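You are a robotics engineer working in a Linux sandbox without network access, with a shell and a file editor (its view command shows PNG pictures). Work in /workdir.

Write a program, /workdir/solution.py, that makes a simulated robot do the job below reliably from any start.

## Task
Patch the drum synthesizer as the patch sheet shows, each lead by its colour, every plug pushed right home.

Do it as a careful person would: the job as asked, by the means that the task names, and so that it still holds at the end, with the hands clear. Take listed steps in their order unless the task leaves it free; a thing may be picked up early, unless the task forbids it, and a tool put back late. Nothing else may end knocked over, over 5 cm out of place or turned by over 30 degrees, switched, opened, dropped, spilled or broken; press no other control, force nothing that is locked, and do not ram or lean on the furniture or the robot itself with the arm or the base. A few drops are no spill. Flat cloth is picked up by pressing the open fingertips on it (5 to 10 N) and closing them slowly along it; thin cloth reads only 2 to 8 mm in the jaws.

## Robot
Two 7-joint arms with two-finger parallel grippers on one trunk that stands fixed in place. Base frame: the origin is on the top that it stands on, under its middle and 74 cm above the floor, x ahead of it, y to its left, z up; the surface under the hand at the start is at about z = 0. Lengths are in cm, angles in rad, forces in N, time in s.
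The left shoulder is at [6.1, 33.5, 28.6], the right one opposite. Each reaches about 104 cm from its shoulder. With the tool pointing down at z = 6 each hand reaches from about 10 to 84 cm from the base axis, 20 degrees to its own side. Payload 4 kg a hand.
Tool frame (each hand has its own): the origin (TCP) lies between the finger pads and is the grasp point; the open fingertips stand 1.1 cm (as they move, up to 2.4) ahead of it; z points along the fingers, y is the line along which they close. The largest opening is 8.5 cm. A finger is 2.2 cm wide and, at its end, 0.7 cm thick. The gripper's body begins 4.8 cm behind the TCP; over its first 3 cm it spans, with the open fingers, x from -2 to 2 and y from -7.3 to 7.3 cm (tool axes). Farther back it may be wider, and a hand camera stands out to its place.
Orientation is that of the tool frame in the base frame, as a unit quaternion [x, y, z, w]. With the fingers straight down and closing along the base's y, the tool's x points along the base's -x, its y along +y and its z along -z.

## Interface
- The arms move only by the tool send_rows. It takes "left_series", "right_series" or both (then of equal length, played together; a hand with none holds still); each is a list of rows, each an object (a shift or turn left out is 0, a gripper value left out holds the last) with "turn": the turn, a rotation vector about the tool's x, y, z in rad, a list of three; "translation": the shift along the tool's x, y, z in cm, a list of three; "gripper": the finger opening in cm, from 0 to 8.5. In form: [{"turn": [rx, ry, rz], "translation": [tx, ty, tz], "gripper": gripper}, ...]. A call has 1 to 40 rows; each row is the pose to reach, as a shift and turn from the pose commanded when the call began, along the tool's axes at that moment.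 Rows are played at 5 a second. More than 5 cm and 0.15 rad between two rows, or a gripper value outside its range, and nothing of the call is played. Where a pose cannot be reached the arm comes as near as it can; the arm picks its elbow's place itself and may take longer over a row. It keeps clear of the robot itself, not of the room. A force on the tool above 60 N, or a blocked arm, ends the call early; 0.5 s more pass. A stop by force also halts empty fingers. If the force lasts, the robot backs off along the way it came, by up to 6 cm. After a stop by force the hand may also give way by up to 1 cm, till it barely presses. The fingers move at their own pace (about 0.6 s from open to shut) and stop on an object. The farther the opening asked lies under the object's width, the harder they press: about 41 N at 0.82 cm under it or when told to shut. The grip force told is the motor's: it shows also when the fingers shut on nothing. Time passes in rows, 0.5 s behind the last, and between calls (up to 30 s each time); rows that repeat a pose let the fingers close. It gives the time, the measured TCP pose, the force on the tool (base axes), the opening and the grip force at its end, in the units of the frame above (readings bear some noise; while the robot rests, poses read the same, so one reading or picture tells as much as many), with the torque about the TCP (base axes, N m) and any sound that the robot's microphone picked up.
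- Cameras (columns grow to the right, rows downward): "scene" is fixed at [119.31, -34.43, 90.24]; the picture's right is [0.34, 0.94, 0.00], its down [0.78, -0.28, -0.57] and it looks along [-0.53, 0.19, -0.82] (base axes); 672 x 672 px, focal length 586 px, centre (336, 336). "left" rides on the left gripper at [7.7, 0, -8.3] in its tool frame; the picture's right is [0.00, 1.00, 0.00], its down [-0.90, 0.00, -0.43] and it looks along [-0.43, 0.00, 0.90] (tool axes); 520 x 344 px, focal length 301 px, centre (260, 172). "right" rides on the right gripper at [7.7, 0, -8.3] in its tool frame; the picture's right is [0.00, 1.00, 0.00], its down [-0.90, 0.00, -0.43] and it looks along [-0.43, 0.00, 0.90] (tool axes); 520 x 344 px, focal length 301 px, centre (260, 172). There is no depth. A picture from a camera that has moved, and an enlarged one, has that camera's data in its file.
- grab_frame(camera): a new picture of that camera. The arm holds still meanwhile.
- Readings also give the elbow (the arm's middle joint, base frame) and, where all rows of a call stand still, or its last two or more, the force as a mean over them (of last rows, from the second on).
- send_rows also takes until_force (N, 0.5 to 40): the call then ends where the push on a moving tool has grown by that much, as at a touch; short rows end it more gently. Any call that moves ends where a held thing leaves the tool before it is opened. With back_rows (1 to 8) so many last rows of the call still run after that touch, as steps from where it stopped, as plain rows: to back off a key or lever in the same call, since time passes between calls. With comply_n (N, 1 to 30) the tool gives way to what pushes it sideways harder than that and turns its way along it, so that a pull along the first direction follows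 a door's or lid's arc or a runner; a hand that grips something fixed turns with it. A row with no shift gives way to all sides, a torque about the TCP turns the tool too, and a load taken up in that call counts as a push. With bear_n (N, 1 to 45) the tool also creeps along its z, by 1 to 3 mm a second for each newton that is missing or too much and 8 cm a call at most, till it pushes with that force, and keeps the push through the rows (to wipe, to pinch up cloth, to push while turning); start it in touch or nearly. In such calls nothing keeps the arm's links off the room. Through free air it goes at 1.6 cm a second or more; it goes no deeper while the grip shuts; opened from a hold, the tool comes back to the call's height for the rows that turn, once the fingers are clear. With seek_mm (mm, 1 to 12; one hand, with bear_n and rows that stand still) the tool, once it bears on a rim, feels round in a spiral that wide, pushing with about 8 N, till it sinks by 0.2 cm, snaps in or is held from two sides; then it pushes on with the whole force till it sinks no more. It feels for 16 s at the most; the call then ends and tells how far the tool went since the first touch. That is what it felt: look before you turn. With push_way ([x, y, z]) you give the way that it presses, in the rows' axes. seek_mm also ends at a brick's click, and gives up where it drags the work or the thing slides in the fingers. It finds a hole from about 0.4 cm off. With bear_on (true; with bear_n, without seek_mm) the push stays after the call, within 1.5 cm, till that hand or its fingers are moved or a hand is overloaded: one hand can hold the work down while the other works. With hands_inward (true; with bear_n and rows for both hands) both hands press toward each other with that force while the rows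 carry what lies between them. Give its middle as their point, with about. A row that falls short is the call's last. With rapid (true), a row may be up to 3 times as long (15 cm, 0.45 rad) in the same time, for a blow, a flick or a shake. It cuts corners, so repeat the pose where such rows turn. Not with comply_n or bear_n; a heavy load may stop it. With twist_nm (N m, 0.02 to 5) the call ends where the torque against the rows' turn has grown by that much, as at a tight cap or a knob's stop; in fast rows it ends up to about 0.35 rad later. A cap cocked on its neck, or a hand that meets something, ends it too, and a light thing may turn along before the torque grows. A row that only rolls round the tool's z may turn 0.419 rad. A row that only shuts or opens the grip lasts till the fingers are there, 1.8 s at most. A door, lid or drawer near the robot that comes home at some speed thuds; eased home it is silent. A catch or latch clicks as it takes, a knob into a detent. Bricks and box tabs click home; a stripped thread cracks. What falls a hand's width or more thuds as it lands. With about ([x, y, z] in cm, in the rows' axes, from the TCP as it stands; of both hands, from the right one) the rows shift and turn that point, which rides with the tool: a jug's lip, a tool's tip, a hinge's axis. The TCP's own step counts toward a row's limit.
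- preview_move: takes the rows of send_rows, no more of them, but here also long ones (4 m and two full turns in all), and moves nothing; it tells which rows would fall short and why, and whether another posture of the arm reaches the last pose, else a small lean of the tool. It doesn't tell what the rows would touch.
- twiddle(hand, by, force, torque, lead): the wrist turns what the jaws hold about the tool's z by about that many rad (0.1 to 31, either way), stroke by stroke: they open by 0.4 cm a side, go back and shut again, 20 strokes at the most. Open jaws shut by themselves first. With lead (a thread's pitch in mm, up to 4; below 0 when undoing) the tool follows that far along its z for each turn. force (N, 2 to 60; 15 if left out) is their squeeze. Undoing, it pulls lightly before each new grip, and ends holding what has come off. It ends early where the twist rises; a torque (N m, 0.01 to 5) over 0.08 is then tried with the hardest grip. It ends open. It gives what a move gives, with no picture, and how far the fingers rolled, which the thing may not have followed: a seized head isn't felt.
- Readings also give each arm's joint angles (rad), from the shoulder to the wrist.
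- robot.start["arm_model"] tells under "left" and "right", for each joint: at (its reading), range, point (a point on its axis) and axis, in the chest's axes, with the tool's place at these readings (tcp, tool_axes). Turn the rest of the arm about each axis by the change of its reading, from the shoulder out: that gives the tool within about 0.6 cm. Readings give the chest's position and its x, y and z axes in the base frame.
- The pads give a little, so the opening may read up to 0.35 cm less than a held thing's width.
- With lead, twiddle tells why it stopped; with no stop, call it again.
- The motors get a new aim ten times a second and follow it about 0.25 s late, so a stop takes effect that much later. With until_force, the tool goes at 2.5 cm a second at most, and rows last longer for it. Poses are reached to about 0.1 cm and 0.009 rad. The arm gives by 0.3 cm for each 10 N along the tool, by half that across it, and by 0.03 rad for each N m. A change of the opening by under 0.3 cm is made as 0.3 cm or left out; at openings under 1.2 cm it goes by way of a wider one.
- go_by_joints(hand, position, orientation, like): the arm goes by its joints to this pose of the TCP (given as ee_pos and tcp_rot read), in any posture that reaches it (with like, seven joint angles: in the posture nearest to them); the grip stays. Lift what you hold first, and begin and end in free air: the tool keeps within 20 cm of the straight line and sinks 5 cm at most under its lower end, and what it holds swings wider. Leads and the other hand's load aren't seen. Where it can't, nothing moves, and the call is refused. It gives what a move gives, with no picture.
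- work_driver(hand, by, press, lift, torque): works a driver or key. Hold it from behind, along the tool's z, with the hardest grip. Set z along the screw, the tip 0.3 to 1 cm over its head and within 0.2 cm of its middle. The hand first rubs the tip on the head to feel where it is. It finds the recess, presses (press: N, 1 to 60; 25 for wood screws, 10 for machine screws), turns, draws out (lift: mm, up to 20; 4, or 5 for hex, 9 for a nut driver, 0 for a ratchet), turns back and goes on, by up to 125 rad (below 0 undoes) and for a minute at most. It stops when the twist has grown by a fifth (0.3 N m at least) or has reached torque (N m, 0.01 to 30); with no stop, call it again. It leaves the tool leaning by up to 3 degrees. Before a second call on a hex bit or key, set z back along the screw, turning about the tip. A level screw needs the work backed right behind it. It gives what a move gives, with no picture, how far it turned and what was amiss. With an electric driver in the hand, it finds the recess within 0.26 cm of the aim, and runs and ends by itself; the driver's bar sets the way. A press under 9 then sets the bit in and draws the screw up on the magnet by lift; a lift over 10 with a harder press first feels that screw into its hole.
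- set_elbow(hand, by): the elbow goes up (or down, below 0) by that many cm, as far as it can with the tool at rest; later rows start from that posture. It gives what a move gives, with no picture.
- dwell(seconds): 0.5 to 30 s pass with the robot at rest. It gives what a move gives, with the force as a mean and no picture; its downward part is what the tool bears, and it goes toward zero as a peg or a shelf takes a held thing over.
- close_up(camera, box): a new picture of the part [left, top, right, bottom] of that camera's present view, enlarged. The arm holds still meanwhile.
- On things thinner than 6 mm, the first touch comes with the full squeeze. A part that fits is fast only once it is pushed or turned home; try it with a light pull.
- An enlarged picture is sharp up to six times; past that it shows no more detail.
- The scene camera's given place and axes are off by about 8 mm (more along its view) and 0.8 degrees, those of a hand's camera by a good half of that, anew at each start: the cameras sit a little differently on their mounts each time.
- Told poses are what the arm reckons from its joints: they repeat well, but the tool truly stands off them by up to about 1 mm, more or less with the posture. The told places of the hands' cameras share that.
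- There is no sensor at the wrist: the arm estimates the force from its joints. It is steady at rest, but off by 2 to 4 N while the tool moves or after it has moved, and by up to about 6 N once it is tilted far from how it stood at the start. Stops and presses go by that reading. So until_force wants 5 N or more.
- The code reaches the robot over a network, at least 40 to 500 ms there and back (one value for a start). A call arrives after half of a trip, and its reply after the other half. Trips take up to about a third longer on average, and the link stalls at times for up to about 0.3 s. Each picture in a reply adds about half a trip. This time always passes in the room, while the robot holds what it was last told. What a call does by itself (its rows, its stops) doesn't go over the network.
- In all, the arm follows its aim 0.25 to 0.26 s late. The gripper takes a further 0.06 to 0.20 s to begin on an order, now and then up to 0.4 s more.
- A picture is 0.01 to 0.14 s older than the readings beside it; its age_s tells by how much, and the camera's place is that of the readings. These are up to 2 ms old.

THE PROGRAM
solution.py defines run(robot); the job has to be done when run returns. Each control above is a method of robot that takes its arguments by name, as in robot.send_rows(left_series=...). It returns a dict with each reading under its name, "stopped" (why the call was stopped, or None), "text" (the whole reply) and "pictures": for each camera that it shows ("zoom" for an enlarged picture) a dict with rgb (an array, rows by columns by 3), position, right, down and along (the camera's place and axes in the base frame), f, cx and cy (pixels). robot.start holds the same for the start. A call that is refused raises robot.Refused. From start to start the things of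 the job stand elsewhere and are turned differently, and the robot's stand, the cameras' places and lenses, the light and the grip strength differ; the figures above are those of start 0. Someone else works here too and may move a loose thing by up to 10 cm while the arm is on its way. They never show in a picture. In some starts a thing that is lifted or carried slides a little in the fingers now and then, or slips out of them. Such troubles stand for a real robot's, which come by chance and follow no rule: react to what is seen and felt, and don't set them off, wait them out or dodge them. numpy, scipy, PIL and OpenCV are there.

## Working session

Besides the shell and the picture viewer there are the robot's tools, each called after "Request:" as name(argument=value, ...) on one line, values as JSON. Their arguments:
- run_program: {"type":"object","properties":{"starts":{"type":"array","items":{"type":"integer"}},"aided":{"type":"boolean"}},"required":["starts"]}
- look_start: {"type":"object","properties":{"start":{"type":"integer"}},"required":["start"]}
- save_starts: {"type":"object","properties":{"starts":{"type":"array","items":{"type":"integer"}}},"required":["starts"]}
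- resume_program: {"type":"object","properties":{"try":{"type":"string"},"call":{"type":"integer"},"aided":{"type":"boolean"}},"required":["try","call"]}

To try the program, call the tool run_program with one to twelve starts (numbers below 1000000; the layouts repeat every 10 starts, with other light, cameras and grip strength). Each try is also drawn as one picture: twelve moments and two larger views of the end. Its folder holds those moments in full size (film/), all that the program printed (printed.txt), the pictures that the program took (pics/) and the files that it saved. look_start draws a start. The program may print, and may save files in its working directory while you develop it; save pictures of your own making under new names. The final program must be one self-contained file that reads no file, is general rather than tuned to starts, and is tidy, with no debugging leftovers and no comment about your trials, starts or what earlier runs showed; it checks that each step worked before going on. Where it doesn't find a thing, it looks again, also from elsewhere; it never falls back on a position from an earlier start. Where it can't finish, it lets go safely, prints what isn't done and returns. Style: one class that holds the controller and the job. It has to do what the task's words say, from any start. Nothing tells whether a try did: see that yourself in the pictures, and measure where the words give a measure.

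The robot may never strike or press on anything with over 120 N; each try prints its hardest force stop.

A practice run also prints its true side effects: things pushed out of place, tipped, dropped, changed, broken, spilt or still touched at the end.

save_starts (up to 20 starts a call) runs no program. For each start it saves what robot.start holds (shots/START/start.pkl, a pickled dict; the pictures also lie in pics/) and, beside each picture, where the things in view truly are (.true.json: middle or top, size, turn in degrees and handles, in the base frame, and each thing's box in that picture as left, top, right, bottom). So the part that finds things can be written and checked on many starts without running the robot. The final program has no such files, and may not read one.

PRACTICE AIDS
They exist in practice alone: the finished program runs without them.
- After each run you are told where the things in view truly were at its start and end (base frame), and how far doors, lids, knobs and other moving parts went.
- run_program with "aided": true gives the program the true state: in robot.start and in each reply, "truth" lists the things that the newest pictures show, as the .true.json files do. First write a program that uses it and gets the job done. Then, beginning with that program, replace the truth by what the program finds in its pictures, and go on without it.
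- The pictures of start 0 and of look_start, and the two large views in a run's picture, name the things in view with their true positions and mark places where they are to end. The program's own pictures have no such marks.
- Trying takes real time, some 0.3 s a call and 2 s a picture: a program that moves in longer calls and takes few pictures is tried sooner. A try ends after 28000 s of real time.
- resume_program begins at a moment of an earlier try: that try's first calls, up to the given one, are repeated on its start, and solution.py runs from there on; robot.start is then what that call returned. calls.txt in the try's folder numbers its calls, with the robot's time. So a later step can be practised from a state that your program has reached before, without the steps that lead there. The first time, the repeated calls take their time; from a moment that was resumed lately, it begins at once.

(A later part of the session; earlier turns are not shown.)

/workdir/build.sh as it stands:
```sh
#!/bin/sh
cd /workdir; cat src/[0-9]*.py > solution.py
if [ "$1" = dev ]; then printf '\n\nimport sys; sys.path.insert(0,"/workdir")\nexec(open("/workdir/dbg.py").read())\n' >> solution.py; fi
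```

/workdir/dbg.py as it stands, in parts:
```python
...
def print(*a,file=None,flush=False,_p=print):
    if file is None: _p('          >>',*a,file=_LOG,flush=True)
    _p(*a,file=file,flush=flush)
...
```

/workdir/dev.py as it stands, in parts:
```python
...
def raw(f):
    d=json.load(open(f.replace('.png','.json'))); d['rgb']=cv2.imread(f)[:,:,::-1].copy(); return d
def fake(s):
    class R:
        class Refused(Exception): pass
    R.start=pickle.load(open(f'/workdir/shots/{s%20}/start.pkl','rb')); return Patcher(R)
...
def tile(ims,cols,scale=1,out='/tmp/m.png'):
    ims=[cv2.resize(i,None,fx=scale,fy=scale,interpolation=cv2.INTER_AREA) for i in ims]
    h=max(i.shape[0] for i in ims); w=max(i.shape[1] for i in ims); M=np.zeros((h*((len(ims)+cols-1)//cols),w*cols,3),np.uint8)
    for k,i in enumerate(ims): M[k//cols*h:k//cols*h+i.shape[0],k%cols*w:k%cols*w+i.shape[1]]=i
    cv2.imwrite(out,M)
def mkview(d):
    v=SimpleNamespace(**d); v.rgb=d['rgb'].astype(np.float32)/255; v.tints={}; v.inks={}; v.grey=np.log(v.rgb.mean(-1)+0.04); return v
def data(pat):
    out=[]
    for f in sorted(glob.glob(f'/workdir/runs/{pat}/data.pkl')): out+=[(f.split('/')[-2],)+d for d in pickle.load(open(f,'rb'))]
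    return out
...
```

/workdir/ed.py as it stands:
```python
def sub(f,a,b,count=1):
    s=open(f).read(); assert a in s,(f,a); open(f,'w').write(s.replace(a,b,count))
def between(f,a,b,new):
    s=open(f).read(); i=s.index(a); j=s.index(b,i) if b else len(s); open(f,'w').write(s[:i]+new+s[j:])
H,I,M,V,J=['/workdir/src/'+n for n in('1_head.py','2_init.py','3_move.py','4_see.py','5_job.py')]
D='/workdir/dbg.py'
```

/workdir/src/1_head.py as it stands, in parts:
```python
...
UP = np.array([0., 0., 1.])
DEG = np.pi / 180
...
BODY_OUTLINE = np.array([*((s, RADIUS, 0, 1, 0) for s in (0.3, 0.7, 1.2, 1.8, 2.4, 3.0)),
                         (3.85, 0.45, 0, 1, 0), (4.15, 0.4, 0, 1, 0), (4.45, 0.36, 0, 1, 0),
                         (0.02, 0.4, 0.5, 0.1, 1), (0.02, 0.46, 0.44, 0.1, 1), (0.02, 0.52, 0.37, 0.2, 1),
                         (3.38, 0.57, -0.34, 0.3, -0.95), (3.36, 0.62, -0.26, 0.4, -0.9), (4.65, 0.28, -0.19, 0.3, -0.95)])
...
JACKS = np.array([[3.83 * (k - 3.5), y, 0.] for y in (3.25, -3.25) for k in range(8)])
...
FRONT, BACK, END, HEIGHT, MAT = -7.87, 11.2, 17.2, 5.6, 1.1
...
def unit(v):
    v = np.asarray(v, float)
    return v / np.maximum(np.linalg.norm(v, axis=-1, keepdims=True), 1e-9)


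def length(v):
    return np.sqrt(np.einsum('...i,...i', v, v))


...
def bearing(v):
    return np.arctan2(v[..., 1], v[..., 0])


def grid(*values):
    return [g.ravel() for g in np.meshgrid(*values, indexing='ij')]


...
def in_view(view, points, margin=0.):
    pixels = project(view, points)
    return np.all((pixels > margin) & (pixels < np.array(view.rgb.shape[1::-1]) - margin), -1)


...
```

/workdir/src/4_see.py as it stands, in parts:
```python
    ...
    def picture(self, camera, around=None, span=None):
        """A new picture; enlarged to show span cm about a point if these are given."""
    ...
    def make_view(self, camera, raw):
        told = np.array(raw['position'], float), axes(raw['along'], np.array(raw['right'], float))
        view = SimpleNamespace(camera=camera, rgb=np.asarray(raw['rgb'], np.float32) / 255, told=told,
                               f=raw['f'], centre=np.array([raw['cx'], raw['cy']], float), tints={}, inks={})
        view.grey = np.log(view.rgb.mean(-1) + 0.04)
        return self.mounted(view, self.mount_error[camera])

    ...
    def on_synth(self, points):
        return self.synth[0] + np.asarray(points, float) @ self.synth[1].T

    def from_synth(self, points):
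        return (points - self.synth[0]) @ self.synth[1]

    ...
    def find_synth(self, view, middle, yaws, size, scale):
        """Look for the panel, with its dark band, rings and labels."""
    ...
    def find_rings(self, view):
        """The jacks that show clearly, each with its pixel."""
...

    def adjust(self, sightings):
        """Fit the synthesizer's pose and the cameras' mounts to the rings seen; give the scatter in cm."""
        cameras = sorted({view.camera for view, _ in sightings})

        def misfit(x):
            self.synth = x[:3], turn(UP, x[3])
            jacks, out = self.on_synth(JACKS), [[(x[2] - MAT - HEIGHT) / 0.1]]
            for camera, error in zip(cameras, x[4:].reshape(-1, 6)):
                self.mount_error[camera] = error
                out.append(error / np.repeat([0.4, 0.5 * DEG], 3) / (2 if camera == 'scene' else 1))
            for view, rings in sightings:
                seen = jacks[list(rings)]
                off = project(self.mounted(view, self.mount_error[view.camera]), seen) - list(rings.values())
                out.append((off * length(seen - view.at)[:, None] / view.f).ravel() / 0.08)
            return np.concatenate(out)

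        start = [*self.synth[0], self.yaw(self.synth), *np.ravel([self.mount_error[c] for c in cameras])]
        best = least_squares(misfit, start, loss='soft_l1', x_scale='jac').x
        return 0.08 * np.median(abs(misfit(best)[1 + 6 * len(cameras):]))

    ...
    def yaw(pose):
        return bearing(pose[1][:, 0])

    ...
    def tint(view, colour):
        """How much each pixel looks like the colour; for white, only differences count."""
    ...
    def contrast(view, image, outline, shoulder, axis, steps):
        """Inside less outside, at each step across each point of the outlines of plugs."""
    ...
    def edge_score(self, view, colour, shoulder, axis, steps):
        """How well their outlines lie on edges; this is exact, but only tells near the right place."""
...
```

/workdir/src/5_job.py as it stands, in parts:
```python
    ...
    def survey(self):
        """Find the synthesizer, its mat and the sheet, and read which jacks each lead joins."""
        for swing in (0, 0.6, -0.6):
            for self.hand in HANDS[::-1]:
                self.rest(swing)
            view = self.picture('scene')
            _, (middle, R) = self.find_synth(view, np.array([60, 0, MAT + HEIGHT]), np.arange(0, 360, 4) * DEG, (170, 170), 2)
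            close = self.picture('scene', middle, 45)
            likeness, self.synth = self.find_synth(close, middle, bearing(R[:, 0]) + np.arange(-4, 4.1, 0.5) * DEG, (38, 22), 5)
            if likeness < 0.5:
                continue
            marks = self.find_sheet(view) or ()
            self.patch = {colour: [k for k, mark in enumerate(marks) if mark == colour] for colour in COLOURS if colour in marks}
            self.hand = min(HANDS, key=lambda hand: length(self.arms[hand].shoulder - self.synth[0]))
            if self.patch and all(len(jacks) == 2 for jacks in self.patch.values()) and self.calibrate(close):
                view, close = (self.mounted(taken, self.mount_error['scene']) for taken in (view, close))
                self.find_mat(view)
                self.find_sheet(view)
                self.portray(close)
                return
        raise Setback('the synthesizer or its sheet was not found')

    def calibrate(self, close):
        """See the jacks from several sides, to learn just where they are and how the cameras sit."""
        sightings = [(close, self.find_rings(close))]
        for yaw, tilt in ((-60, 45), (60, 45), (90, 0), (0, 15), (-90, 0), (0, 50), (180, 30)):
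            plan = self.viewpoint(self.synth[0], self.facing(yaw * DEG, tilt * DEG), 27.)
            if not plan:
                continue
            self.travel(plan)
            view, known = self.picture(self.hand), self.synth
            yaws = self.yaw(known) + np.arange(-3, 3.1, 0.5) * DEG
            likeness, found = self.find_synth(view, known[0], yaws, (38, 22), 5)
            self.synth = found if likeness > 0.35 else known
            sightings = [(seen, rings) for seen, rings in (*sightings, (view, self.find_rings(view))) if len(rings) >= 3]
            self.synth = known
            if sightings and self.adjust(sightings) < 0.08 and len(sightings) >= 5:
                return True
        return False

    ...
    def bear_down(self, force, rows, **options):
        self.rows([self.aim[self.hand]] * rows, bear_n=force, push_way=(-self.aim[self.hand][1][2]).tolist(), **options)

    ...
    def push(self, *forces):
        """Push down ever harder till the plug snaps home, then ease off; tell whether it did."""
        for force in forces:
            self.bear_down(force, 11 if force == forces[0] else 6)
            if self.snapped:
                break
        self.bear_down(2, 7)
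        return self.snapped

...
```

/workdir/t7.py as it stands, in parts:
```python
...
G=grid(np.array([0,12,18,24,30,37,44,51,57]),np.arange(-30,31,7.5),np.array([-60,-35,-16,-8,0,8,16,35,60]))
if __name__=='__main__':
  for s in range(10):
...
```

```bash
cd /workdir && python3 - <<'E'
from ed import *
sub(J,"""            close = self.picture('scene', middle, 45)
            likeness, self.synth = self.find_synth(close, middle, bearing(R[:, 0]) + np.arange(-4, 4.1, 0.5) * DEG, (38, 22), 5)
            if likeness < 0.5:
                continue
""","""            close = self.picture('scene', middle, 50)
            likeness, self.synth = self.find_synth(close, middle, bearing(R[:, 0]) + np.arange(-4, 4.1, 0.5) * DEG, (46, 22), 5)
            if likeness < 0.5:
                continue
            self.centre_on_rings(close)
""")
sub(V,"""    def adjust(self, sightings):""","""    def centre_on_rings(self, view):
        \"\"\"The panel looks much the same when shifted by a column of jacks; take the shift that shows most rings.\"\"\"
        def count(middle):
            self.synth = middle, self.synth[1]
            return len(self.find_rings(view))

        middle = max(self.on_synth([k * (JACKS[1] - JACKS[0]) for k in (0, -1, 1, -2, 2)]), key=count)
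        self.synth = middle, self.synth[1]

    def adjust(self, sightings):""")
sub(J,"""            if sightings and self.adjust(sightings) < 0.08 and len(sightings) >= 5:
                return True
""","""            if sightings and self.adjust(sightings) < 0.08 and len(sightings) >= 5:
                return np.sum([[jack in rings for jack in range(len(JACKS))] for _, rings in sightings], 0).min() >= 2
""")
sub(J,"""            if self.snapped:
                break
        self.bear_down(2, 7)""","""            if self.snapped:
                self.bear_down(max(force, 32), 6)
                break
        self.bear_down(2, 7)""")
E
./build.sh; cat > t26.py <<'E'
from dev import *
import os
for d in sorted(glob.glob('runs/0[12]*_start*')):
    fs=sorted(glob.glob(d+'/pics/0[01]*_scene.png'))
    fs=[f for f in fs if not f.endswith('000_scene.png')]
    zs=sorted(glob.glob(d+'/pics/0[01]*_zoom.png'))
    if not fs or not zs or int(d[5:8])<16: continue
    s=int(d.split('start')[1]); P=fake(s)
    view=P.make_view('scene',raw(fs[0])); close=P.make_view('scene',raw(zs[0]))
    l0,(m,R)=P.find_synth(view,np.array([60,0,MAT+HEIGHT]),np.arange(0,360,4)*DEG,(170,170),2)
    l1,P.synth=P.find_synth(close,m,bearing(R[:,0])+np.arange(-4,4.1,0.5)*DEG,(46,22),5)
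    a=P.synth; o=[]
    for k in (-1,0,1):
        P.synth=a; P.synth=P.on_synth([3.83*k,0,0]),a[1]; o.append(len(P.find_rings(close)))
        o.append(round(float(P.find_synth(close,P.synth[0],[P.yaw(a)],(34,18),5)[0]),2))
    P.synth=a; print(d[5:],'%.2f %.2f'%(l0,l1),P.from_synth(m)[:2].round(1),o)
E
python3 t26.py
```

```text
016_start0 0.80 0.79 [-0.   0.1] [14, 0.77, 16, 0.82, 14, 0.77]
016_start1 0.75 0.84 [-0.   0.1] [14, 0.7, 16, 0.85, 15, 0.71]
016_start4 0.78 0.85 [-0.   0.1] [14, 0.71, 16, 0.87, 14, 0.79]
016_start5 0.74 0.79 [0. 0.] [14, 0.74, 16, 0.8, 14, 0.75]
018_start1 0.75 0.84 [-0.   0.1] [14, 0.7, 16, 0.85, 15, 0.71]
019_start20 0.69 0.78 [0.  0.1] [14, 0.67, 16, 0.79, 14, 0.74]
019_start21 0.86 0.90 [0. 0.] [14, 0.75, 16, 0.9, 14, 0.8]
019_start24 0.72 0.82 [-0.  0.] [14, 0.66, 16, 0.83, 15, 0.71]
019_start29 0.78 0.78 [-0.   0.1] [14, 0.72, 16, 0.79, 14, 0.71]
020_start30 0.74 0.86 [-0.  0.] [14, 0.67, 16, 0.87, 14, 0.8]
020_start31 0.78 0.89 [-0.  0.] [14, 0.76, 16, 0.89, 14, 0.83]
020_start34 0.71 0.80 [-0.  0.] [14, 0.73, 16, 0.81, 14, 0.74]
020_start39 0.84 0.80 [0. 0.] [14, 0.76, 16, 0.81, 14, 0.76]
023_start42 0.78 0.82 [0. 0.] [14, 0.65, 16, 0.82, 14, 0.74]
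023_start43 0.77 0.87 [3.8 0. ] [14, 0.77, 16, 0.88, 14, 0.82]
023_start47 0.79 0.83 [0. 0.] [14, 0.71, 16, 0.83, 14, 0.75]
023_start48 0.72 0.80 [-0.  0.] [14, 0.76, 16, 0.8, 14, 0.73]
```

```bash
cd /workdir && python3 - <<'E'
from ed import *
sub(J,"""            if sightings and self.adjust(sightings) < 0.08 and len(sightings) >= 5:
                return np.sum([[jack in rings for jack in range(len(JACKS))] for _, rings in sightings], 0).min() >= 2
""","""            shown = [sum(jack in rings for _, rings in sightings) for jack in range(len(JACKS))]
            if sightings and self.adjust(sightings) < 0.08 and len(sightings) >= 5 and min(shown) >= 2:
                return True
""")
E
./build.sh; cat > t27.py <<'E'
from dev import *
D=[d for d in data('023*') if d[1]=='inspect']
for d in D: print(d[0],len(d[5]),{j:z for j,z in d[4].items() if z!='z0.0'})
k=int(sys.argv[1]); d=D[k]
tile([v['rgb'][:,:,::-1] for v in d[5]],3,0.8)
E
python3 t27.py 5
```

```text
023_start42 12 {5: 'z?', 15: 'z?'}
023_start42 12 {5: 'z?', 12: 'z0.4', 15: 'z?'}
023_start43 12 {2: 'z0.1'}
023_start43 12 {2: 'z0.1', 3: 'z0.3', 11: 'z0.3', 14: 'z0.1'}
023_start47 12 {5: 'z?', 11: 'z0.2', 15: 'z?'}
023_start47 12 {5: 'z?', 11: 'z0.2', 12: 'z0.4', 14: 'z0.5', 15: 'z?'}
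023_start48 12 {5: 'z?', 10: 'z0.1', 15: 'z?'}
023_start48 12 {2: 'z0.4', 5: 'z?', 10: 'z0.1', 14: 'z0.5', 15: 'z?'}
```

View /tmp/m.png

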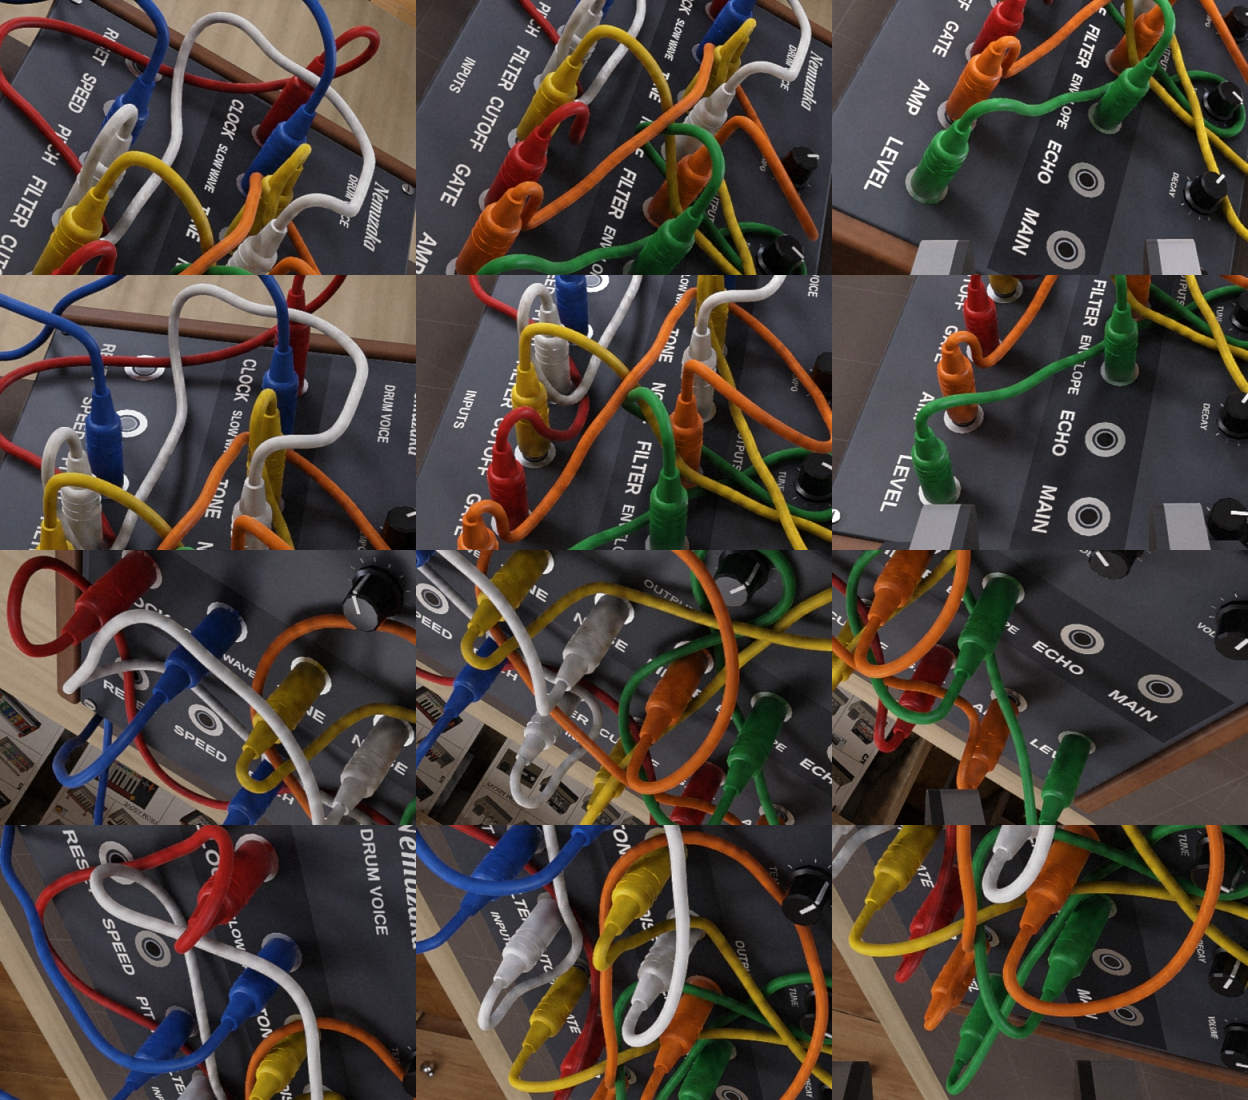

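```bash
cd /workdir && cat > t27.py <<'E'
from dev import *
D=[d for d in data('023*') if d[1]=='inspect']
HS=np.arange(-0.5,2.6,0.05)
def curves(P,v,c,j,steps=(0.04,0.08,0.14)):
    m=P.on_synth(JACKS[j]); side=unit(np.cross(UP,m-v.at))
    h,o=grid(HS,(-0.12,-0.06,0,0.06,0.12))
    sh=m+h[:,None]*UP+o[:,None]*side
    ax=np.broadcast_to(-UP,sh.shape)
    col=c
    if col not in v.inks: P.edge_score(v,c,sh[:1],ax[:1],steps)
    jumps=P.contrast(v,v.inks[c],BODY_OUTLINE,sh,ax,steps); ink,edge=jumps[...,0],length(jumps[...,1:])
    s=(0.5*edge/(edge+0.35)+0.5*ink/(abs(ink)+0.1)).mean(1)
    return s.reshape(len(HS),-1).max(1)
for d in D:
    P=fake(int(d[0].split('start')[1])); P.synth=d[6][0]; V=[mkview(v) for v in d[5]]; o=[]
    for c,js in d[3].items():
        for j in js:
            if j not in d[2]: continue
            C=np.array([curves(P,v,c,j) for v in V if in_view(v,P.on_synth(JACKS[j]+np.array([0*UP,3.6*UP])),5).all()])
            if not len(C): o.append((j,d[4][j],'none')); continue
            tot=np.exp(8*C); tot=np.log(tot/tot.sum(1,keepdims=True)+0.002).sum(0)
            o.append((j,d[4][j],'%.2f'%HS[tot.argmax()],' '.join('%.1f/%d'%(HS[x.argmax()],100*x.max()) for x in C)))
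    print(d[0])
    for x in sorted(o):
        if len(sys.argv)>1: print('  ',*x)
    if len(sys.argv)==1: print('   ',*['%d:%s>%s'%(x[0],x[1][1:],x[2]) for x in sorted(o)])
E
python3 t27.py
```

```text
023_start42
    0:0.0>-0.10 1:0.0>-0.00 2:0.0>-0.15 3:0.0>-0.05 4:0.0>-0.20 5:?>-0.00 10:0.0>-0.05 11:0.0>-0.10 12:0.0>-0.10 13:0.0>-0.10 14:0.0>-0.05 15:?>-0.10
023_start42
    0:0.0>-0.10 1:0.0>0.05 2:0.0>-0.20 3:0.0>-0.00 4:0.0>-0.05 5:?>-0.05 10:0.0>-0.15 11:0.0>-0.00 12:0.4>0.25 13:0.0>-0.15 14:0.0>-0.10 15:?>-0.10
023_start43
    0:0.0>-0.25 1:0.0>-0.35 2:0.1>-0.00 3:0.0>-0.10 4:0.0>-0.35 10:0.0>-0.20 11:0.0>-0.10 12:0.0>-0.20 13:0.0>-0.20 14:0.0>-0.15
023_start43
    0:0.0>-0.10 1:0.0>-0.10 2:0.1>-0.00 3:0.3>0.20 4:0.0>-0.10 10:0.0>-0.15 11:0.3>0.25 12:0.0>-0.20 13:0.0>-0.10 14:0.1>-0.05
023_start47
    0:0.0>-0.10 1:0.0>-0.05 2:0.0>-0.05 3:0.0>-0.05 4:0.0>-0.25 5:?>-0.05 10:0.0>-0.10 11:0.2>0.10 12:0.0>-0.20 13:0.0>-0.10 14:0.0>-0.10 15:?>-0.15
023_start47
    0:0.0>-0.10 1:0.0>-0.05 2:0.0>-0.10 3:0.0>-0.05 4:0.0>-0.05 5:?>-0.10 10:0.0>-0.10 11:0.2>0.05 12:0.4>0.30 13:0.0>-0.10 14:0.5>0.30 15:?>-0.15
023_start48
    0:0.0>-0.15 1:0.0>-0.05 2:0.0>-0.10 3:0.0>-0.05 4:0.0>-0.10 5:?>-0.05 10:0.1>-0.05 11:0.0>-0.10 12:0.0>-0.05 13:0.0>-0.15 14:0.0>-0.00 15:?>-0.05
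023_start48
    0:0.0>-0.25 1:0.0>-0.10 2:0.4>0.30 3:0.0>-0.05 4:0.0>-0.10 5:?>-0.05 10:0.1>-0.05 11:0.0>-0.05 12:0.0>-0.05 13:0.0>-0.20 14:0.5>0.40 15:?>-0.05
```

```bash
cd /workdir && python3 t27.py v | sed -n '1,13p;27,37p;62,74p' | cut -c1-150
```

```text
023_start42
   0 z0.0 -0.10 -0.1/59 0.3/27 -0.1/48 0.1/61
   1 z0.0 -0.00 -0.2/60 -0.1/48 -0.0/49 0.0/49 0.0/39
   2 z0.0 -0.15 -0.3/53 -0.2/41 0.0/58 0.0/58 -0.2/55 -0.2/57
   3 z0.0 -0.05 -0.2/37 -0.2/37 -0.0/40 -0.0/39 0.0/37 -0.1/36
   4 z0.0 -0.20 -0.1/53 -0.2/41 -0.0/54 -0.0/53 -0.2/64 -0.2/66
   5 z? -0.00 -0.1/50 -0.4/45 0.1/53 -0.3/40 0.0/45 -0.1/45 -0.1/46
   10 z0.0 -0.05 -0.1/56 -0.1/55 -0.1/47 -0.1/47 -0.0/54 -0.0/46 0.0/48
   11 z0.0 -0.10 -0.1/42 -0.3/33 -0.2/23 0.5/31 -0.1/32 -0.1/34
   12 z0.0 -0.10 -0.1/66 -0.1/68 -0.1/44 -0.1/54 -0.2/53
   13 z0.0 -0.10 0.1/53 -0.1/65 -0.1/58 -0.1/39 -0.5/25 -0.2/57 -0.1/59
   14 z0.0 -0.05 -0.1/62 -0.1/56 -0.3/52 -0.0/49 0.0/49
   15 z? -0.10 -0.0/56 -0.1/60 -0.2/61 -0.1/43
023_start43
   0 z0.0 -0.25 -0.3/51 -0.3/49 -0.2/64 -0.1/63
   1 z0.0 -0.35 -0.4/46 -0.4/44 -0.2/42 -0.2/53 -0.1/55
   2 z0.1 -0.00 -0.1/56 -0.1/55 -0.2/46 -0.1/59 -0.0/60 0.0/66 -0.0/67
   3 z0.0 -0.10 -0.1/42 -0.1/43 -0.2/40 -0.1/38 -0.1/37 -0.1/40 -0.1/40
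   4 z0.0 -0.35 -0.2/69 -0.4/62 -0.2/65 -0.4/49 -0.3/49 -0.1/64
   10 z0.0 -0.20 -0.2/43 -0.2/42 -0.2/56 -0.2/56 -0.2/59 -0.4/52 -0.2/60
   11 z0.0 -0.10 -0.1/37 -0.1/37 -0.4/28 -0.5/23 -0.0/26 -0.2/32
   12 z0.0 -0.20 -0.3/57 -0.1/58 -0.2/60 0.0/42 -0.4/52 -0.4/54
   13 z0.0 -0.20 -0.1/58 -0.1/57 -0.2/64 -0.2/58 -0.3/48 -0.4/39 -0.3/50
   14 z0.0 -0.15 0.5/52 -0.1/66 -0.2/57 -0.3/67
023_start47
   0 z0.0 -0.10 -0.2/41 -0.1/38 -0.1/57 -0.0/62
   1 z0.0 -0.05 -0.0/54 0.0/35 -0.0/54 -0.1/56 -0.1/60
   2 z0.0 -0.10 0.0/51 0.1/51 0.6/46 0.2/37 -0.1/61 -0.1/56 -0.1/50 -0.1/54
   3 z0.0 -0.05 -0.0/42 -0.1/39 -0.1/40 -0.1/41 -0.1/42
   4 z0.0 -0.05 -0.1/54 -0.3/55 -0.0/54 0.0/56 -0.3/61 0.7/57
   5 z? -0.10 -0.0/57 -0.1/49 -0.1/54 -0.1/54 -0.1/55 -0.1/53
   10 z0.0 -0.10 -0.0/43 0.0/53 -0.2/55 -0.1/53 -0.1/48
   11 z0.2 0.05 0.1/31 0.1/31 0.1/35 0.0/30 0.0/45
   12 z0.4 0.30 0.4/65 0.3/64 0.1/54 0.2/64
   13 z0.0 -0.10 -0.0/58 -0.0/49 -0.1/63 -0.1/63 -0.4/46 -0.3/52 -0.3/54
   14 z0.5 0.30 0.4/57 0.5/61 0.2/47 0.3/61
   15 z? -0.15 0.0/57 -0.0/55 -0.4/57 -0.2/39
```

```bash
cd /workdir && cat > t27.py <<'E'
from dev import *
D=[d for d in data('02[3-9]*') if d[1]=='inspect']
HS=np.arange(-0.8,2.6,0.05)
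def curves(P,v,c,j,steps,outline,mode):
    m=P.on_synth(JACKS[j]); side=unit(np.cross(UP,m-v.at))
    h,o=grid(HS,(-0.12,-0.06,0,0.06,0.12))
    sh=m+h[:,None]*UP+o[:,None]*side
    ax=np.broadcast_to(-UP,sh.shape)
    if mode=='full': s=P.edge_score(v,c,sh,ax,steps)
    elif mode=='tint': s=np.clip(P.contrast(v,P.tint(v,c),outline,sh,ax,steps),-0.3,1).mean(1)
    else:
        if c not in v.inks: P.edge_score(v,c,sh[:1],ax[:1],steps)
        jumps=P.contrast(v,v.inks[c],outline,sh,ax,steps); ink,edge=jumps[...,0],length(jumps[...,1:])
        s=(mode*edge/(edge+0.35)+(1-mode)*ink/(abs(ink)+0.1)).mean(1)
    return s.reshape(len(HS),-1).max(1)
W=[]
for d in D:
    P=fake(int(d[0].split('start')[1])); P.synth=d[6][0]; W.append((P,d,[mkview(v) for v in d[5]]))
def test(steps,outline,mode,k=8,reg=True,show=False):
    E=[];T=[]
    for P,d,V in W:
        tot={j:0 for j in d[2]}
        for g in range(0,len(V),3):
            C={}
            for c,js in d[3].items():
                for j in js:
                    x=[curves(P,v,c,j,steps,outline,mode) for v in V[g:g+3] if j in d[2] and in_view(v,P.on_synth(JACKS[j]+np.array([0*UP,3.6*UP])),5).all()]
                    if x:
                        x=np.exp(k*np.mean(x,0)); C[j]=np.log(x/x.sum()+0.002)
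            off=np.sum(list(C.values()),0)[:24].argmax()-16 if reg else 0
            for j in C: tot[j]=tot[j]+np.roll(C[j],-off)
        e={j:HS[np.argmax(tot[j])] for j in tot}; med=np.median(list(e.values()))
        if show: print(*['%d:%s>%.2f'%(j,d[4][j][1:],e[j]-med) for j in sorted(e) if abs(e[j]-med)>0.07 or d[4][j] not in('z0.0','z?')])
        for j in e: E.append(e[j]-med); T.append(0 if d[4][j]=='z?' else float(d[4][j][1:]))
    E,T=np.array(E),np.array(T)
    print(steps,len(outline),mode,k,reg,'rms %.3f'%np.sqrt(np.mean((E-T)**2)),'max home %.2f'%E[T==0].max(),'raised',(E-T)[T>0.05].round(2))
if __name__=='__main__':
    s=(0.04,0.08,0.14); B=BODY_OUTLINE
    test(s,B,0.5,reg=False); test(s,B,0.5); test(s,B,'full'); test(s,B,'tint'); test(s,B,0.); test(s,B,1.)
    test((0.06,0.12,0.2),B,0.5); test((0.03,0.06),B,0.5); test(s,B,0.5,k=20)
    test(s,B[:12],0.5); test(s,B[np.r_[0:9,12:15]],0.5)
E
time python3 t27.py
```

```text
(0.04, 0.08, 0.14) 15 0.5 8 False rms 0.066 max home 0.13 raised [-0.07  0.    0.    0.    0.05 -0.05  0.   -0.1  -0.05 -0.15 -0.1  -0.05 -0.1  -0.05]
(0.04, 0.08, 0.14) 15 0.5 8 True rms 0.053 max home 0.13 raised [-0.05  0.    0.   -0.05  0.05  0.05 -0.02 -0.1  -0.1  -0.1  -0.05  0.05 -0.05  0.  ]
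(0.04, 0.08, 0.14) 15 full 8 True rms 0.063 max home 0.10 raised [-0.1   0.05 -0.05 -0.1   0.   -0.05  0.   -0.1  -0.1  -0.1  -0.05 -0.1  -0.1  -0.05]
(0.04, 0.08, 0.14) 15 tint 8 True rms 0.065 max home 0.13 raised [-0.07 -0.05 -0.05  0.    0.   -0.2   0.   -0.1  -0.1  -0.2  -0.1   0.03 -0.07 -0.12]
(0.04, 0.08, 0.14) 15 0.0 8 True rms 0.071 max home 0.28 raised [-0.05  0.08  0.   -0.05  0.05  0.1   0.   -0.05  0.   -0.05 -0.05  0.05 -0.05 -0.1 ]
(0.04, 0.08, 0.14) 15 1.0 8 True rms 0.063 max home 0.10 raised [-0.07  0.    0.    0.    0.   -0.1   0.   -0.05 -0.1  -0.1  -0.15 -0.05 -0.15 -0.05]
(0.06, 0.12, 0.2) 15 0.5 8 True rms 0.059 max home 0.15 raised [-0.02  0.1   0.05  0.    0.05 -0.15 -0.05 -0.05 -0.05 -0.05 -0.05  0.05 -0.05  0.  ]
(0.03, 0.06) 15 0.5 8 True rms 0.045 max home 0.10 raised [-0.1   0.    0.   -0.05  0.    0.   -0.05 -0.1  -0.05 -0.1  -0.05 -0.05 -0.1  -0.05]
(0.04, 0.08, 0.14) 15 0.5 20 True rms 0.053 max home 0.13 raised [-0.05  0.    0.   -0.05  0.05  0.05 -0.02 -0.1  -0.1  -0.1  -0.05  0.05 -0.05  0.  ]
(0.04, 0.08, 0.14) 12 0.5 8 True rms 0.121 max home 0.40 raised [-0.1  -0.1  -0.07 -0.07 -0.02  0.28 -0.15 -0.12  0.08 -0.22 -0.15  0.    0.1  -0.05]
(0.04, 0.08, 0.14) 12 0.5 8 True rms 0.051 max home 0.10 raised [-0.1   0.03  0.   -0.05  0.05  0.05  0.   -0.1  -0.05 -0.05 -0.05 -0.05 -0.1  -0.05]
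real	0m17.741s
user	0m16.476s
sys	0m1.529s
```

```bash
cd /workdir && for r in 023_start42 023_start43 023_start47 023_start48; do echo == $r; awk '/INSPECT/{n++} n>=1' runs/$r/log.txt | grep -v -E "held|TRACK|STOCK|rest$|route" | sed -E 's/ +/ /g' | cut -c1-130 | head -48; done
```

```text
== 023_start42
 718 1379 INSPECT 12 {5: 'z?', 15: 'z?'}
 718 1379 insert 13 yaw 91 cost 1.2
 722 1392 stop touch 12 [ 5.6 -2.3 4.6] w2.44
 >> lift : the hand met something
 724 1397 insert 11 yaw 91 cost 0.9
 727 1410 stop touch 12 [-2. -2.3 6.8] w2.44
 >> lift : the hand met something
 729 1414 insert 12 yaw 91 cost 0.9
 739 1436 letgo [ 2. -2. 4.] 92
 741 1448 LIFTED 12 z0.4 0.00:7 0.00:3 0.00:0 0.01:-6 0.24:-8 0.35:-10
 765 1477 INSPECT 12 {5: 'z?', 12: 'z0.4', 15: 'z?'}
 765 1477 reseat
 765 1477 insert 13 yaw 106 cost 1.8
 769 1490 push_neck
 773 1497 bear30 None tip -2.54 z0.0 [ 5.3 -2.2 6.4] w0.71
 774 1499 bear45 None tip -2.55 z0.0 [ 5.3 -2.2 6.4] w0.71
 775 1501 bear2 None tip -2.53 z0.0 [ 5.4 -2.2 6.4] w0.71
 780 1509 heard None pop tip 2.31 [ 5.4 -1.6 9. ] w1.36
 >> g (13, 'red'): the arm fell short
 781 1511 stop touch 8 tip 4.91 [ 5.5 -1.7 11.6] w1.36
 781 1511 lay_down
 787 1527 letgo [-33. 6. -4.] 154
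 790 1534 reseat
 790 1534 insert 11 yaw 91 cost 1.4
 797 1550 push_neck
 801 1557 bear30 None tip -2.54 z0.0 [-2.2 -2.6 6.4] w0.71
 802 1559 bear45 None tip -2.70 z0.0 [-2.1 -2.7 6.2] w0.69
 803 1561 bear2 None tip -2.36 z0.0 [-2. -2.4 6.6] w0.64
 807 1567 heard None pop tip 2.42 [-1.9 -2.2 9.1] w1.32
 809 1569 sweep
 810 1570 stop touch 6 tip 0.36 [-2. -2.2 7.4] w1.32
 813 1579 stop touch 6 tip 0.13 [-1.9 -2.1 7.1] w1.32
 815 1594 bear20 None tip -3.07 z? [-1.9 -3.1 3.9] w0.32
 816 1596 bear28 None tip -3.08 z? [-1.9 -3.1 3.9] w0.32
 817 1598 bear36 None tip -3.09 z? [-1.9 -3.1 3.9] w0.32
 818 1600 bear2 None tip -2.94 z? [-1.7 -2.8 4. ] w0.32
 818 1600 push_neck
 >> g (11, 'white'): the plug slipped out of the fingers
 825 1619 END 10 cpu 41
== 023_start43
 767 1490 INSPECT 12 {2: 'z0.1'}
 767 1490 insert 14 yaw 91 cost 0.7
 776 1515 letgo [10. -2. 4.] 91
 778 1526 LIFTED 14 z0.1 0.01:-2 0.05:-7 0.16:-9 0.30:-12
 778 1526 insert 3 yaw 91 cost 0.4
 789 1546 letgo [-2. 4. 4.] 91
 791 1558 LIFTED 3 z0.3 0.01:-1 0.01:-5 0.01:-8 0.01:-12 0.02:-13 0.12:-16 0.32:-16
 791 1558 insert 11 yaw 91 cost 0.9
 799 1573 letgo [-2. -2. 4.] 91
 801 1586 LIFTED 11 z0.3 0.01:-1 0.01:-7 0.03:-12 0.19:-13 0.32:-13
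 827 1623 INSPECT 12 {2: 'z0.1', 3: 'z0.3', 11: 'z0.3', 14: 'z0.1'}
 827 1623 reseat
 827 1623 insert 14 yaw 331 cost 0.8
 831 1637 push_neck
 835 1644 bear30 None tip -2.86 z0.0 [10.6 -3.9 6.1] w0.78
 836 1646 bear45 None tip -3.37 z0.0 [10.7 -3.9 5.6] w0.89
 837 1648 bear2 None tip -3.35 z0.0 [10.6 -3.8 5.6] w0.89
 841 1654 heard None pop tip 2.44 [10.3 -3.7 9.1] w1.37
 843 1656 sweep
 848 1670 bear20 None snap tip -3.05 z0.0 [10.4 -3.7 4. ] w1.37
 849 1673 bear2 None tip -3.08 z0.0 [10.4 -3.7 4. ] w1.37
 849 1673 letgo [10. -4. 4.] 331
 851 1684 reseat
 851 1684 insert 3 yaw 1 cost 1.3
 854 1692 push_neck
 858 1700 bear30 None tip -2.85 z0.0 [-0.9 3.1 6.1] w0.78
 859 1702 bear45 None tip -3.27 z0.0 [-0.9 3.1 5.7] w0.85
 860 1704 bear2 None tip -3.21 z0.0 [-0.9 3.2 5.7] w0.85
 864 1710 heard None pop tip 2.48 [-0.9 3.2 9.2] w1.33
 866 1712 sweep
 870 1724 stop touch 6 tip -1.30 [-1.2 3.3 6.2] w1.33
 871 1727 bear20 None tip -2.10 z1.1 [-1.1 3.2 5.4] w1.33
 872 1729 bear28 None snap tip -3.21 z0.1 [-1.1 3.2 4.3] w1.33
 873 1731 bear2 None tip -3.19 z0.1 [-1.1 3.2 4.3] w1.33
 873 1731 letgo [-1. 3. 4.] 1
 876 1746 END 10 cpu 45
== 023_start47
 603 1105 INSPECT 12 {5: 'z?', 11: 'z0.2', 15: 'z?'}
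 603 1105 insert 2 yaw 90 cost 1.2
 612 1129 letgo [-6. 4. 4.] 90
 614 1140 LIFTED 2 z0.0 0.02:3 0.06:2 0.11:-1 0.19:-3 0.32:-5
 614 1140 insert 12 yaw 90 cost 0.9
 623 1156 letgo [ 2. -2. 4.] 90
 625 1167 LIFTED 12 z0.4 0.00:1 0.01:-3 0.01:-8 0.21:-10 0.43:-10
 625 1167 insert 14 yaw 90 cost 0.7
 635 1184 letgo [10. -2. 5.] 90
 637 1196 LIFTED 14 z0.5 0.00:7 0.00:3 0.01:-0 0.02:-5 0.03:-11 0.28:-13 0.50:-12
 662 1225 INSPECT 12 {5: 'z?', 11: 'z0.2', 12: 'z0.4', 14: 'z0.5', 15: 'z?'}
 662 1225 reseat
 662 1225 insert 2 yaw 90 cost 1.2
 665 1237 push_neck
 669 1244 bear30 None tip -2.24 z0.0 [-5.7 4. 6.7] w0.49
 670 1245 bear45 None tip -2.27 z0.0 [-5.7 4. 6.7] w0.49
 671 1248 bear2 None tip -2.18 z0.0 [-5.7 4.1 6.8] w0.38
 >> g (2, 'yellow'): the hand met something
 676 1257 lay_down
 682 1271 stop touch 7 tip -6.30 [-30. 7.7 -1.6] w1.36
 682 1271 letgo [-30. 8. -2.] 153
 685 1277 reseat
 685 1277 insert 12 yaw 90 cost 1.4
 689 1287 push_neck
 693 1293 bear30 None tip -3.11 z0.0 [ 1.8 -2.3 5.8] w0.84
 694 1295 bear45 None tip -3.16 z0.0 [ 1.8 -2.3 5.8] w0.84
 695 1297 bear2 None tip -3.13 z0.0 [ 1.9 -2.3 5.8] w0.84
 699 1303 heard None pop tip 2.45 [ 1.9 -2.2 9.1] w1.33
 701 1305 sweep
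 705 1316 stop touch 6 tip -0.79 [ 1.9 -2.5 6.1] w1.33
 706 1319 bear20 None tip -0.96 z1.9 [ 1.8 -2.5 6. ] w1.33
 707 1321 bear28 None tip -0.97 z1.9 [ 1.8 -2.5 5.9] w1.33
 708 1323 bear36 None snap tip -3.37 z0.0 [ 1.8 -2.5 3.5] w1.33
 709 1325 bear2 None tip -3.35 z0.0 [ 1.8 -2.5 3.6] w1.33
 709 1325 letgo [ 2. -2. 4.] 90
 712 1340 END 11 cpu 36
== 023_start48
 691 1197 INSPECT 12 {5: 'z?', 10: 'z0.1', 15: 'z?'}
 691 1197 insert 2 yaw 91 cost 0.7
 703 1217 letgo [-6. 4. 4.] 91
 705 1228 LIFTED 2 z0.4 0.00:2 0.00:-2 0.01:-5 0.01:-9 0.01:-12 0.07:-14 0.23:-16 0.38:-17
 705 1228 insert 12 yaw 91 cost 0.9
 708 1235 stop touch 12 [ 1.9 -2.3 8.6] w2.42
 >> lift : the hand met something
 710 1237 insert 14 yaw 91 cost 0.7
 720 1258 letgo [ 9. -2. 4.] 91
 722 1269 LIFTED 14 z0.5 0.00:-1 0.00:-4 0.00:-8 0.08:-10 0.28:-10 0.45:-11
 745 1298 INSPECT 12 {2: 'z0.4', 5: 'z?', 10: 'z0.1', 14: 'z0.5', 15: 'z?'}
 745 1298 reseat
 745 1298 insert 2 yaw 91 cost 0.7
 748 1308 push_neck
 752 1313 bear30 None tip -2.97 z0.0 [-5.9 4.2 6. ] w0.82
 753 1315 bear45 None tip -3.04 z0.0 [-5.9 4.2 5.9] w0.86
 754 1317 bear2 None tip -3.02 z0.0 [-5.9 4.2 5.9] w0.86
 758 1322 heard None pop tip 2.56 [-5.7 4.3 9.3] w1.33
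 760 1324 sweep
 764 1334 stop touch 6 tip -1.15 [-5.7 4.6 6. ] w1.33
 765 1337 bear20 None tip -1.88 z1.2 [-5.8 4.6 5.2] w1.33
 766 1339 bear28 None tip -2.06 z1.0 [-5.8 4.6 5.1] w1.33
 767 1341 bear36 None snap tip -3.10 z0.0 [-5.8 4.6 4. ] w1.33
 768 1342 bear2 None tip -3.08 z0.0 [-5.8 4.6 4.1] w1.33
 768 1342 letgo [-6. 5. 4.] 91
 770 1353 reseat
 770 1353 insert 12 yaw 91 cost 0.9
 773 1360 push_neck
 777 1370 bear30 None tip -2.87 z0.0 [ 1.8 -2.4 6.1] w0.90
 778 1372 bear45 None tip -2.90 z0.0 [ 1.8 -2.4 6. ] w0.90
 779 1374 bear2 None tip -2.81 z0.0 [ 1.8 -2.3 6.1] w0.90
 781 1377 stop touch 12 tip -0.94 [ 1.9 -2.3 5.8] w2.38
 783 1379 heard None pop tip 2.45 [ 1.9 -2.1 9.2] w0.70
 >> g (12, 'yellow'): the plug has to be taken anew
 785 1381 lay_down
 792 1396 letgo [-28. 6. -4.] 154
 796 1406 END 11 cpu 37
```

```bash
cd /workdir && cat t24.py; python3 t24.py 2>&1 | tail -12; grep -n -A32 "===== orange 3" runs/023_start42/log.txt | sed -E 's/ +/ /g' | cut -c1-200 | head -50
```

```text
from dev import *
P=fake(0)
for r in ('019_start20','019_start21','019_start24','019_start29','020_start30','020_start31','020_start34','020_start39'):
    E=[]
    for d in data(r):
        if d[1]=='held' and d[4] is not None and P.slant(d[3])<0.6 and d[3].score>0.42:
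            h,t=d[3],d[4]; e=behind(h,-PIN)-behind(t,-PIN); n=np.cross([0,1,0],t.axis)
            E.append([e@n,e@t.axis,h.shoulder[1],t.shoulder[1],(P.slant(h)-P.slant(t))/DEG,(behind(h,P.grip_place(h))-behind(t,P.grip_place(h)))@n])
    E=np.array(E); m=np.median(E,0); print(r,len(E),'med',m,'mad',1.48*np.median(abs(E-m),0))
019_start20 17 med [ 0.06 -0.11 -0.09  0.   -0.75  0.11] mad [0.1  0.07 0.06 0.05 1.85 0.09]
019_start21 15 med [ 0.14 -0.08  0.06  0.02 -0.25  0.13] mad [0.14 0.05 0.03 0.04 0.74 0.15]
019_start24 20 med [ 0.04 -0.03  0.01  0.02  0.    0.07] mad [0.11 0.04 0.06 0.03 0.93 0.13]
019_start29 19 med [ 0.06 -0.08  0.12 -0.02  0.    0.06] mad [0.08 0.09 0.03 0.05 0.74 0.13]
020_start30 18 med [ 0.13 -0.16  0.1  -0.02 -1.5   0.26] mad [0.09 0.06 0.03 0.03 1.48 0.1 ]
020_start31 18 med [ 0.19 -0.18  0.1   0.03 -1.    0.26] mad [0.06 0.08 0.04 0.03 1.11 0.06]
020_start34 20 med [ 0.16 -0.03  0.09 -0.   -0.5   0.21] mad [0.11 0.09 0.07 0.03 0.92 0.15]
020_start39 13 med [ 0.17 -0.07  0.01 -0.   -0.25  0.2 ] mad [0.07 0.04 0.03 0.04 0.74 0.12]
68: 191 343 ===== orange 3 [-22.4 13.7 -6. ]@178,0 s0.80
69- 191 343 route vias 1
70- 196 354 examine [-17.6 13.3 -4.9]@356,0 s0.85 off 5.0 cable 1 ERR 3.05
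71- 196 354 grasp right cost 0.8 tilt 24 skew -8 roll 0 open 2.7 at 1 q [-0.3 1.1 -0. 0.7 -0.3 1.7 2.5]
72- 204 374 held b70 s1.97 B[-0.19 2.43] y-0.00 sc0.33 w1.36 | exp b66 s1.50 B[0.55 2.43] | true b55 s-0.54 B[-0.63 2.43] TIPERR [3.1 0.02 0.31]
73- 206 376 held b69 s2.23 B[-0.52 2.43] y-0.00 sc0.33 w1.36 | exp b70 s1.97 B[-0.19 2.43] | true b55 s-0.54 B[-0.64 2.43] TIPERR [2.99 0. 0.45]
74- 206 376 stand_up
75- 207 376 route vias 1
76- 217 400 held b10 s2.02 B[-0.67 2.43] y0.00 sc0.42 w1.32 | exp b18 s2.23 B[-0.52 2.43] | true b50 s-1.64 B[1.1 1.82] TIPERR [-1.94 -0.01 4.67]
77- 217 400 insert 14 yaw 316 cost 0.5
78- 221 407 held b27 s1.96 B[-0.51 2.43] y0.00 sc0.37 w1.32 | exp b10 s2.02 B[-0.67 2.43] | true b67 s-1.27 B[1.1 1.07] TIPERR [-0.95 -0.06 5.1 ]
79- 222 412 stand_up
80- 230 428 held b9 s2.06 B[-0.65 2.43] y0.00 sc0.44 w1.32 | exp b16 s1.96 B[-0.51 2.43] | true b48 s-1.63 B[1.1 1.88] TIPERR [-2.01 -0.09 4.63]
81- 230 428 insert 14 yaw 316 cost 0.4
82- 234 435 held b25 s2.01 B[-0.54 2.43] y0.00 sc0.40 w1.32 | exp b9 s2.06 B[-0.65 2.43] | true b64 s-1.24 B[1.1 1.15] TIPERR [-1.15 -0.03 5.07]
83- 235 440 stand_up
84- 243 456 held b9 s2.09 B[-0.65 2.43] y0.00 sc0.44 w1.32 | exp b16 s2.01 B[-0.54 2.43] | true b48 s-1.59 B[1.1 1.81] TIPERR [-2.05 0. 4.72]
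85- 243 456 insert 14 yaw 316 cost 0.4
86- 247 464 held b11 s1.55 B[-0.73 2.43] y0.00 sc0.35 w1.32 | exp b9 s2.09 B[-0.65 2.43] | true b50 s-1.52 B[1.1 1.76] TIPERR [-2.13 -0.05 4.2 ]
87- 249 469 stop touch 6 tip -0.86 [10.3 -4.1 6. ] w1.32
88- 250 472 bear20 None tip -2.97 z2.9 [10.2 -4.2 3.8] w1.32
89- 251 474 bear28 None tip -2.98 z2.9 [10.2 -4.2 3.8] w1.32
90- 252 476 bear36 None tip -2.97 z2.9 [10.2 -4.3 3.8] w1.32
91- 253 478 bear2 None tip -2.72 z3.1 [10.3 -4. 4.1] w1.32
92- 253 478 push_neck
93- >> g ('orange',): the plug slipped out of the fingers
94: 261 487 ===== orange 3 
95- 261 487 rest
96- 270 503 examine [9.6 1.4 0.8]@104,-10 s1.14 off 0.2 cable 3 ERR 0.22
97- 270 503 grasp right cost 1.6 tilt 14 skew 8 roll 0 open 2.7 at 1 q [ 0.5 0.7 -0. 1. 0.1 1.7 -2.5]
98- 278 532 held b66 s1.60 B[0.47 2.43] y0.00 sc0.59 w1.44 | exp b66 s1.50 B[0.55 2.43] | true b67 s1.49 B[0.75 2.43] TIPERR [-0.22 0.09 0.12]
99- 280 534 held b69 s1.56 B[0.53 2.43] y0.00 sc0.56 w1.44 | exp b66 s1.60 B[0.47 2.43] | true b67 s1.27 B[0.91 2.43] TIPERR [-0.06 0.03 -0.02]
100- 280 534 stand_up
101- 292 561 held b37 s1.88 B[0.37 2.43] y0.00 sc0.60 w1.44 | exp b35 s1.56 B[0.53 2.43] | true b37 s1.67 B[0.53 2.43] TIPERR [-0.07 -0.05 0.19]
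102- 292 561 insert 14 yaw 1 cost 0.8
103- 297 570 held b38 s1.88 B[0.28 2.43] y0.00 sc0.52 w1.44 | exp b37 s1.88 B[0.37 2.43] | true b37 s1.64 B[0.45 2.43] TIPERR [0.08 0.04 0.12]
104- 299 575 stop touch 6 tip -1.21 [10.7 -3.2 5.7] w1.44
105- 300 578 bear20 None tip -2.34 z0.7 [10.6 -3.2 4.6] w1.44
106- 301 580 bear28 None snap tip -3.10 z0.0 [10.6 -3.2 3.8] w1.44
107- 302 582 bear2 None tip -3.08 z0.0 [10.6 -3.2 3.9] w1.44
108- 302 582 letgo [11. -3. 4.] 1
109- 310 594 ===== white 4 free [-27.3 -7.7 -6. ]@309,0 s1.00 [-23.9 -5.3 -6. ]@307,0 s1.00
110- 310 594 route vias 1
111- 315 606 examine [-23.8 -4.9 -6. ]@309,-1 s1.03 off 0.4 cable 10 ERR 0.20
112- 315 606 grasp right cost 0.1 tilt 29 skew -8 roll 0 open 2.7 at 2 q [-0.3 1.2 0. 0.5 -0.5 1.5 1.6]
113- 323 619 held b61 s1.60 B[0.15 2.43] y0.00 sc0.46 w1.32 | exp b60 s1.50 B[0.24 2.43] | true b60 s1.21 B[0.38 2.43] TIPERR [ 0.15 -0.01 0.12]
114- 325 621 held b63 s1.81 B[-0.12 2.43] y0.00 sc0.38 w1.32 | exp b61 s1.60 B[0.15 2.43] | true b62 s1.38 B[0.28 2.43] TIPERR [-0. -0.07 0.18]
115- 325 621 stand_up
116- 337 644 held b26 s1.79 B[-0.23 2.43] y0.00 sc0.50 w1.32 | exp b24 s1.81 B[-0.12 2.43] | true b25 s1.51 B[-0.05 2.43] TIPERR [ 0.04 -0.05 0.21]
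117- 337 644 insert 11 yaw 151 cost 1.2
```

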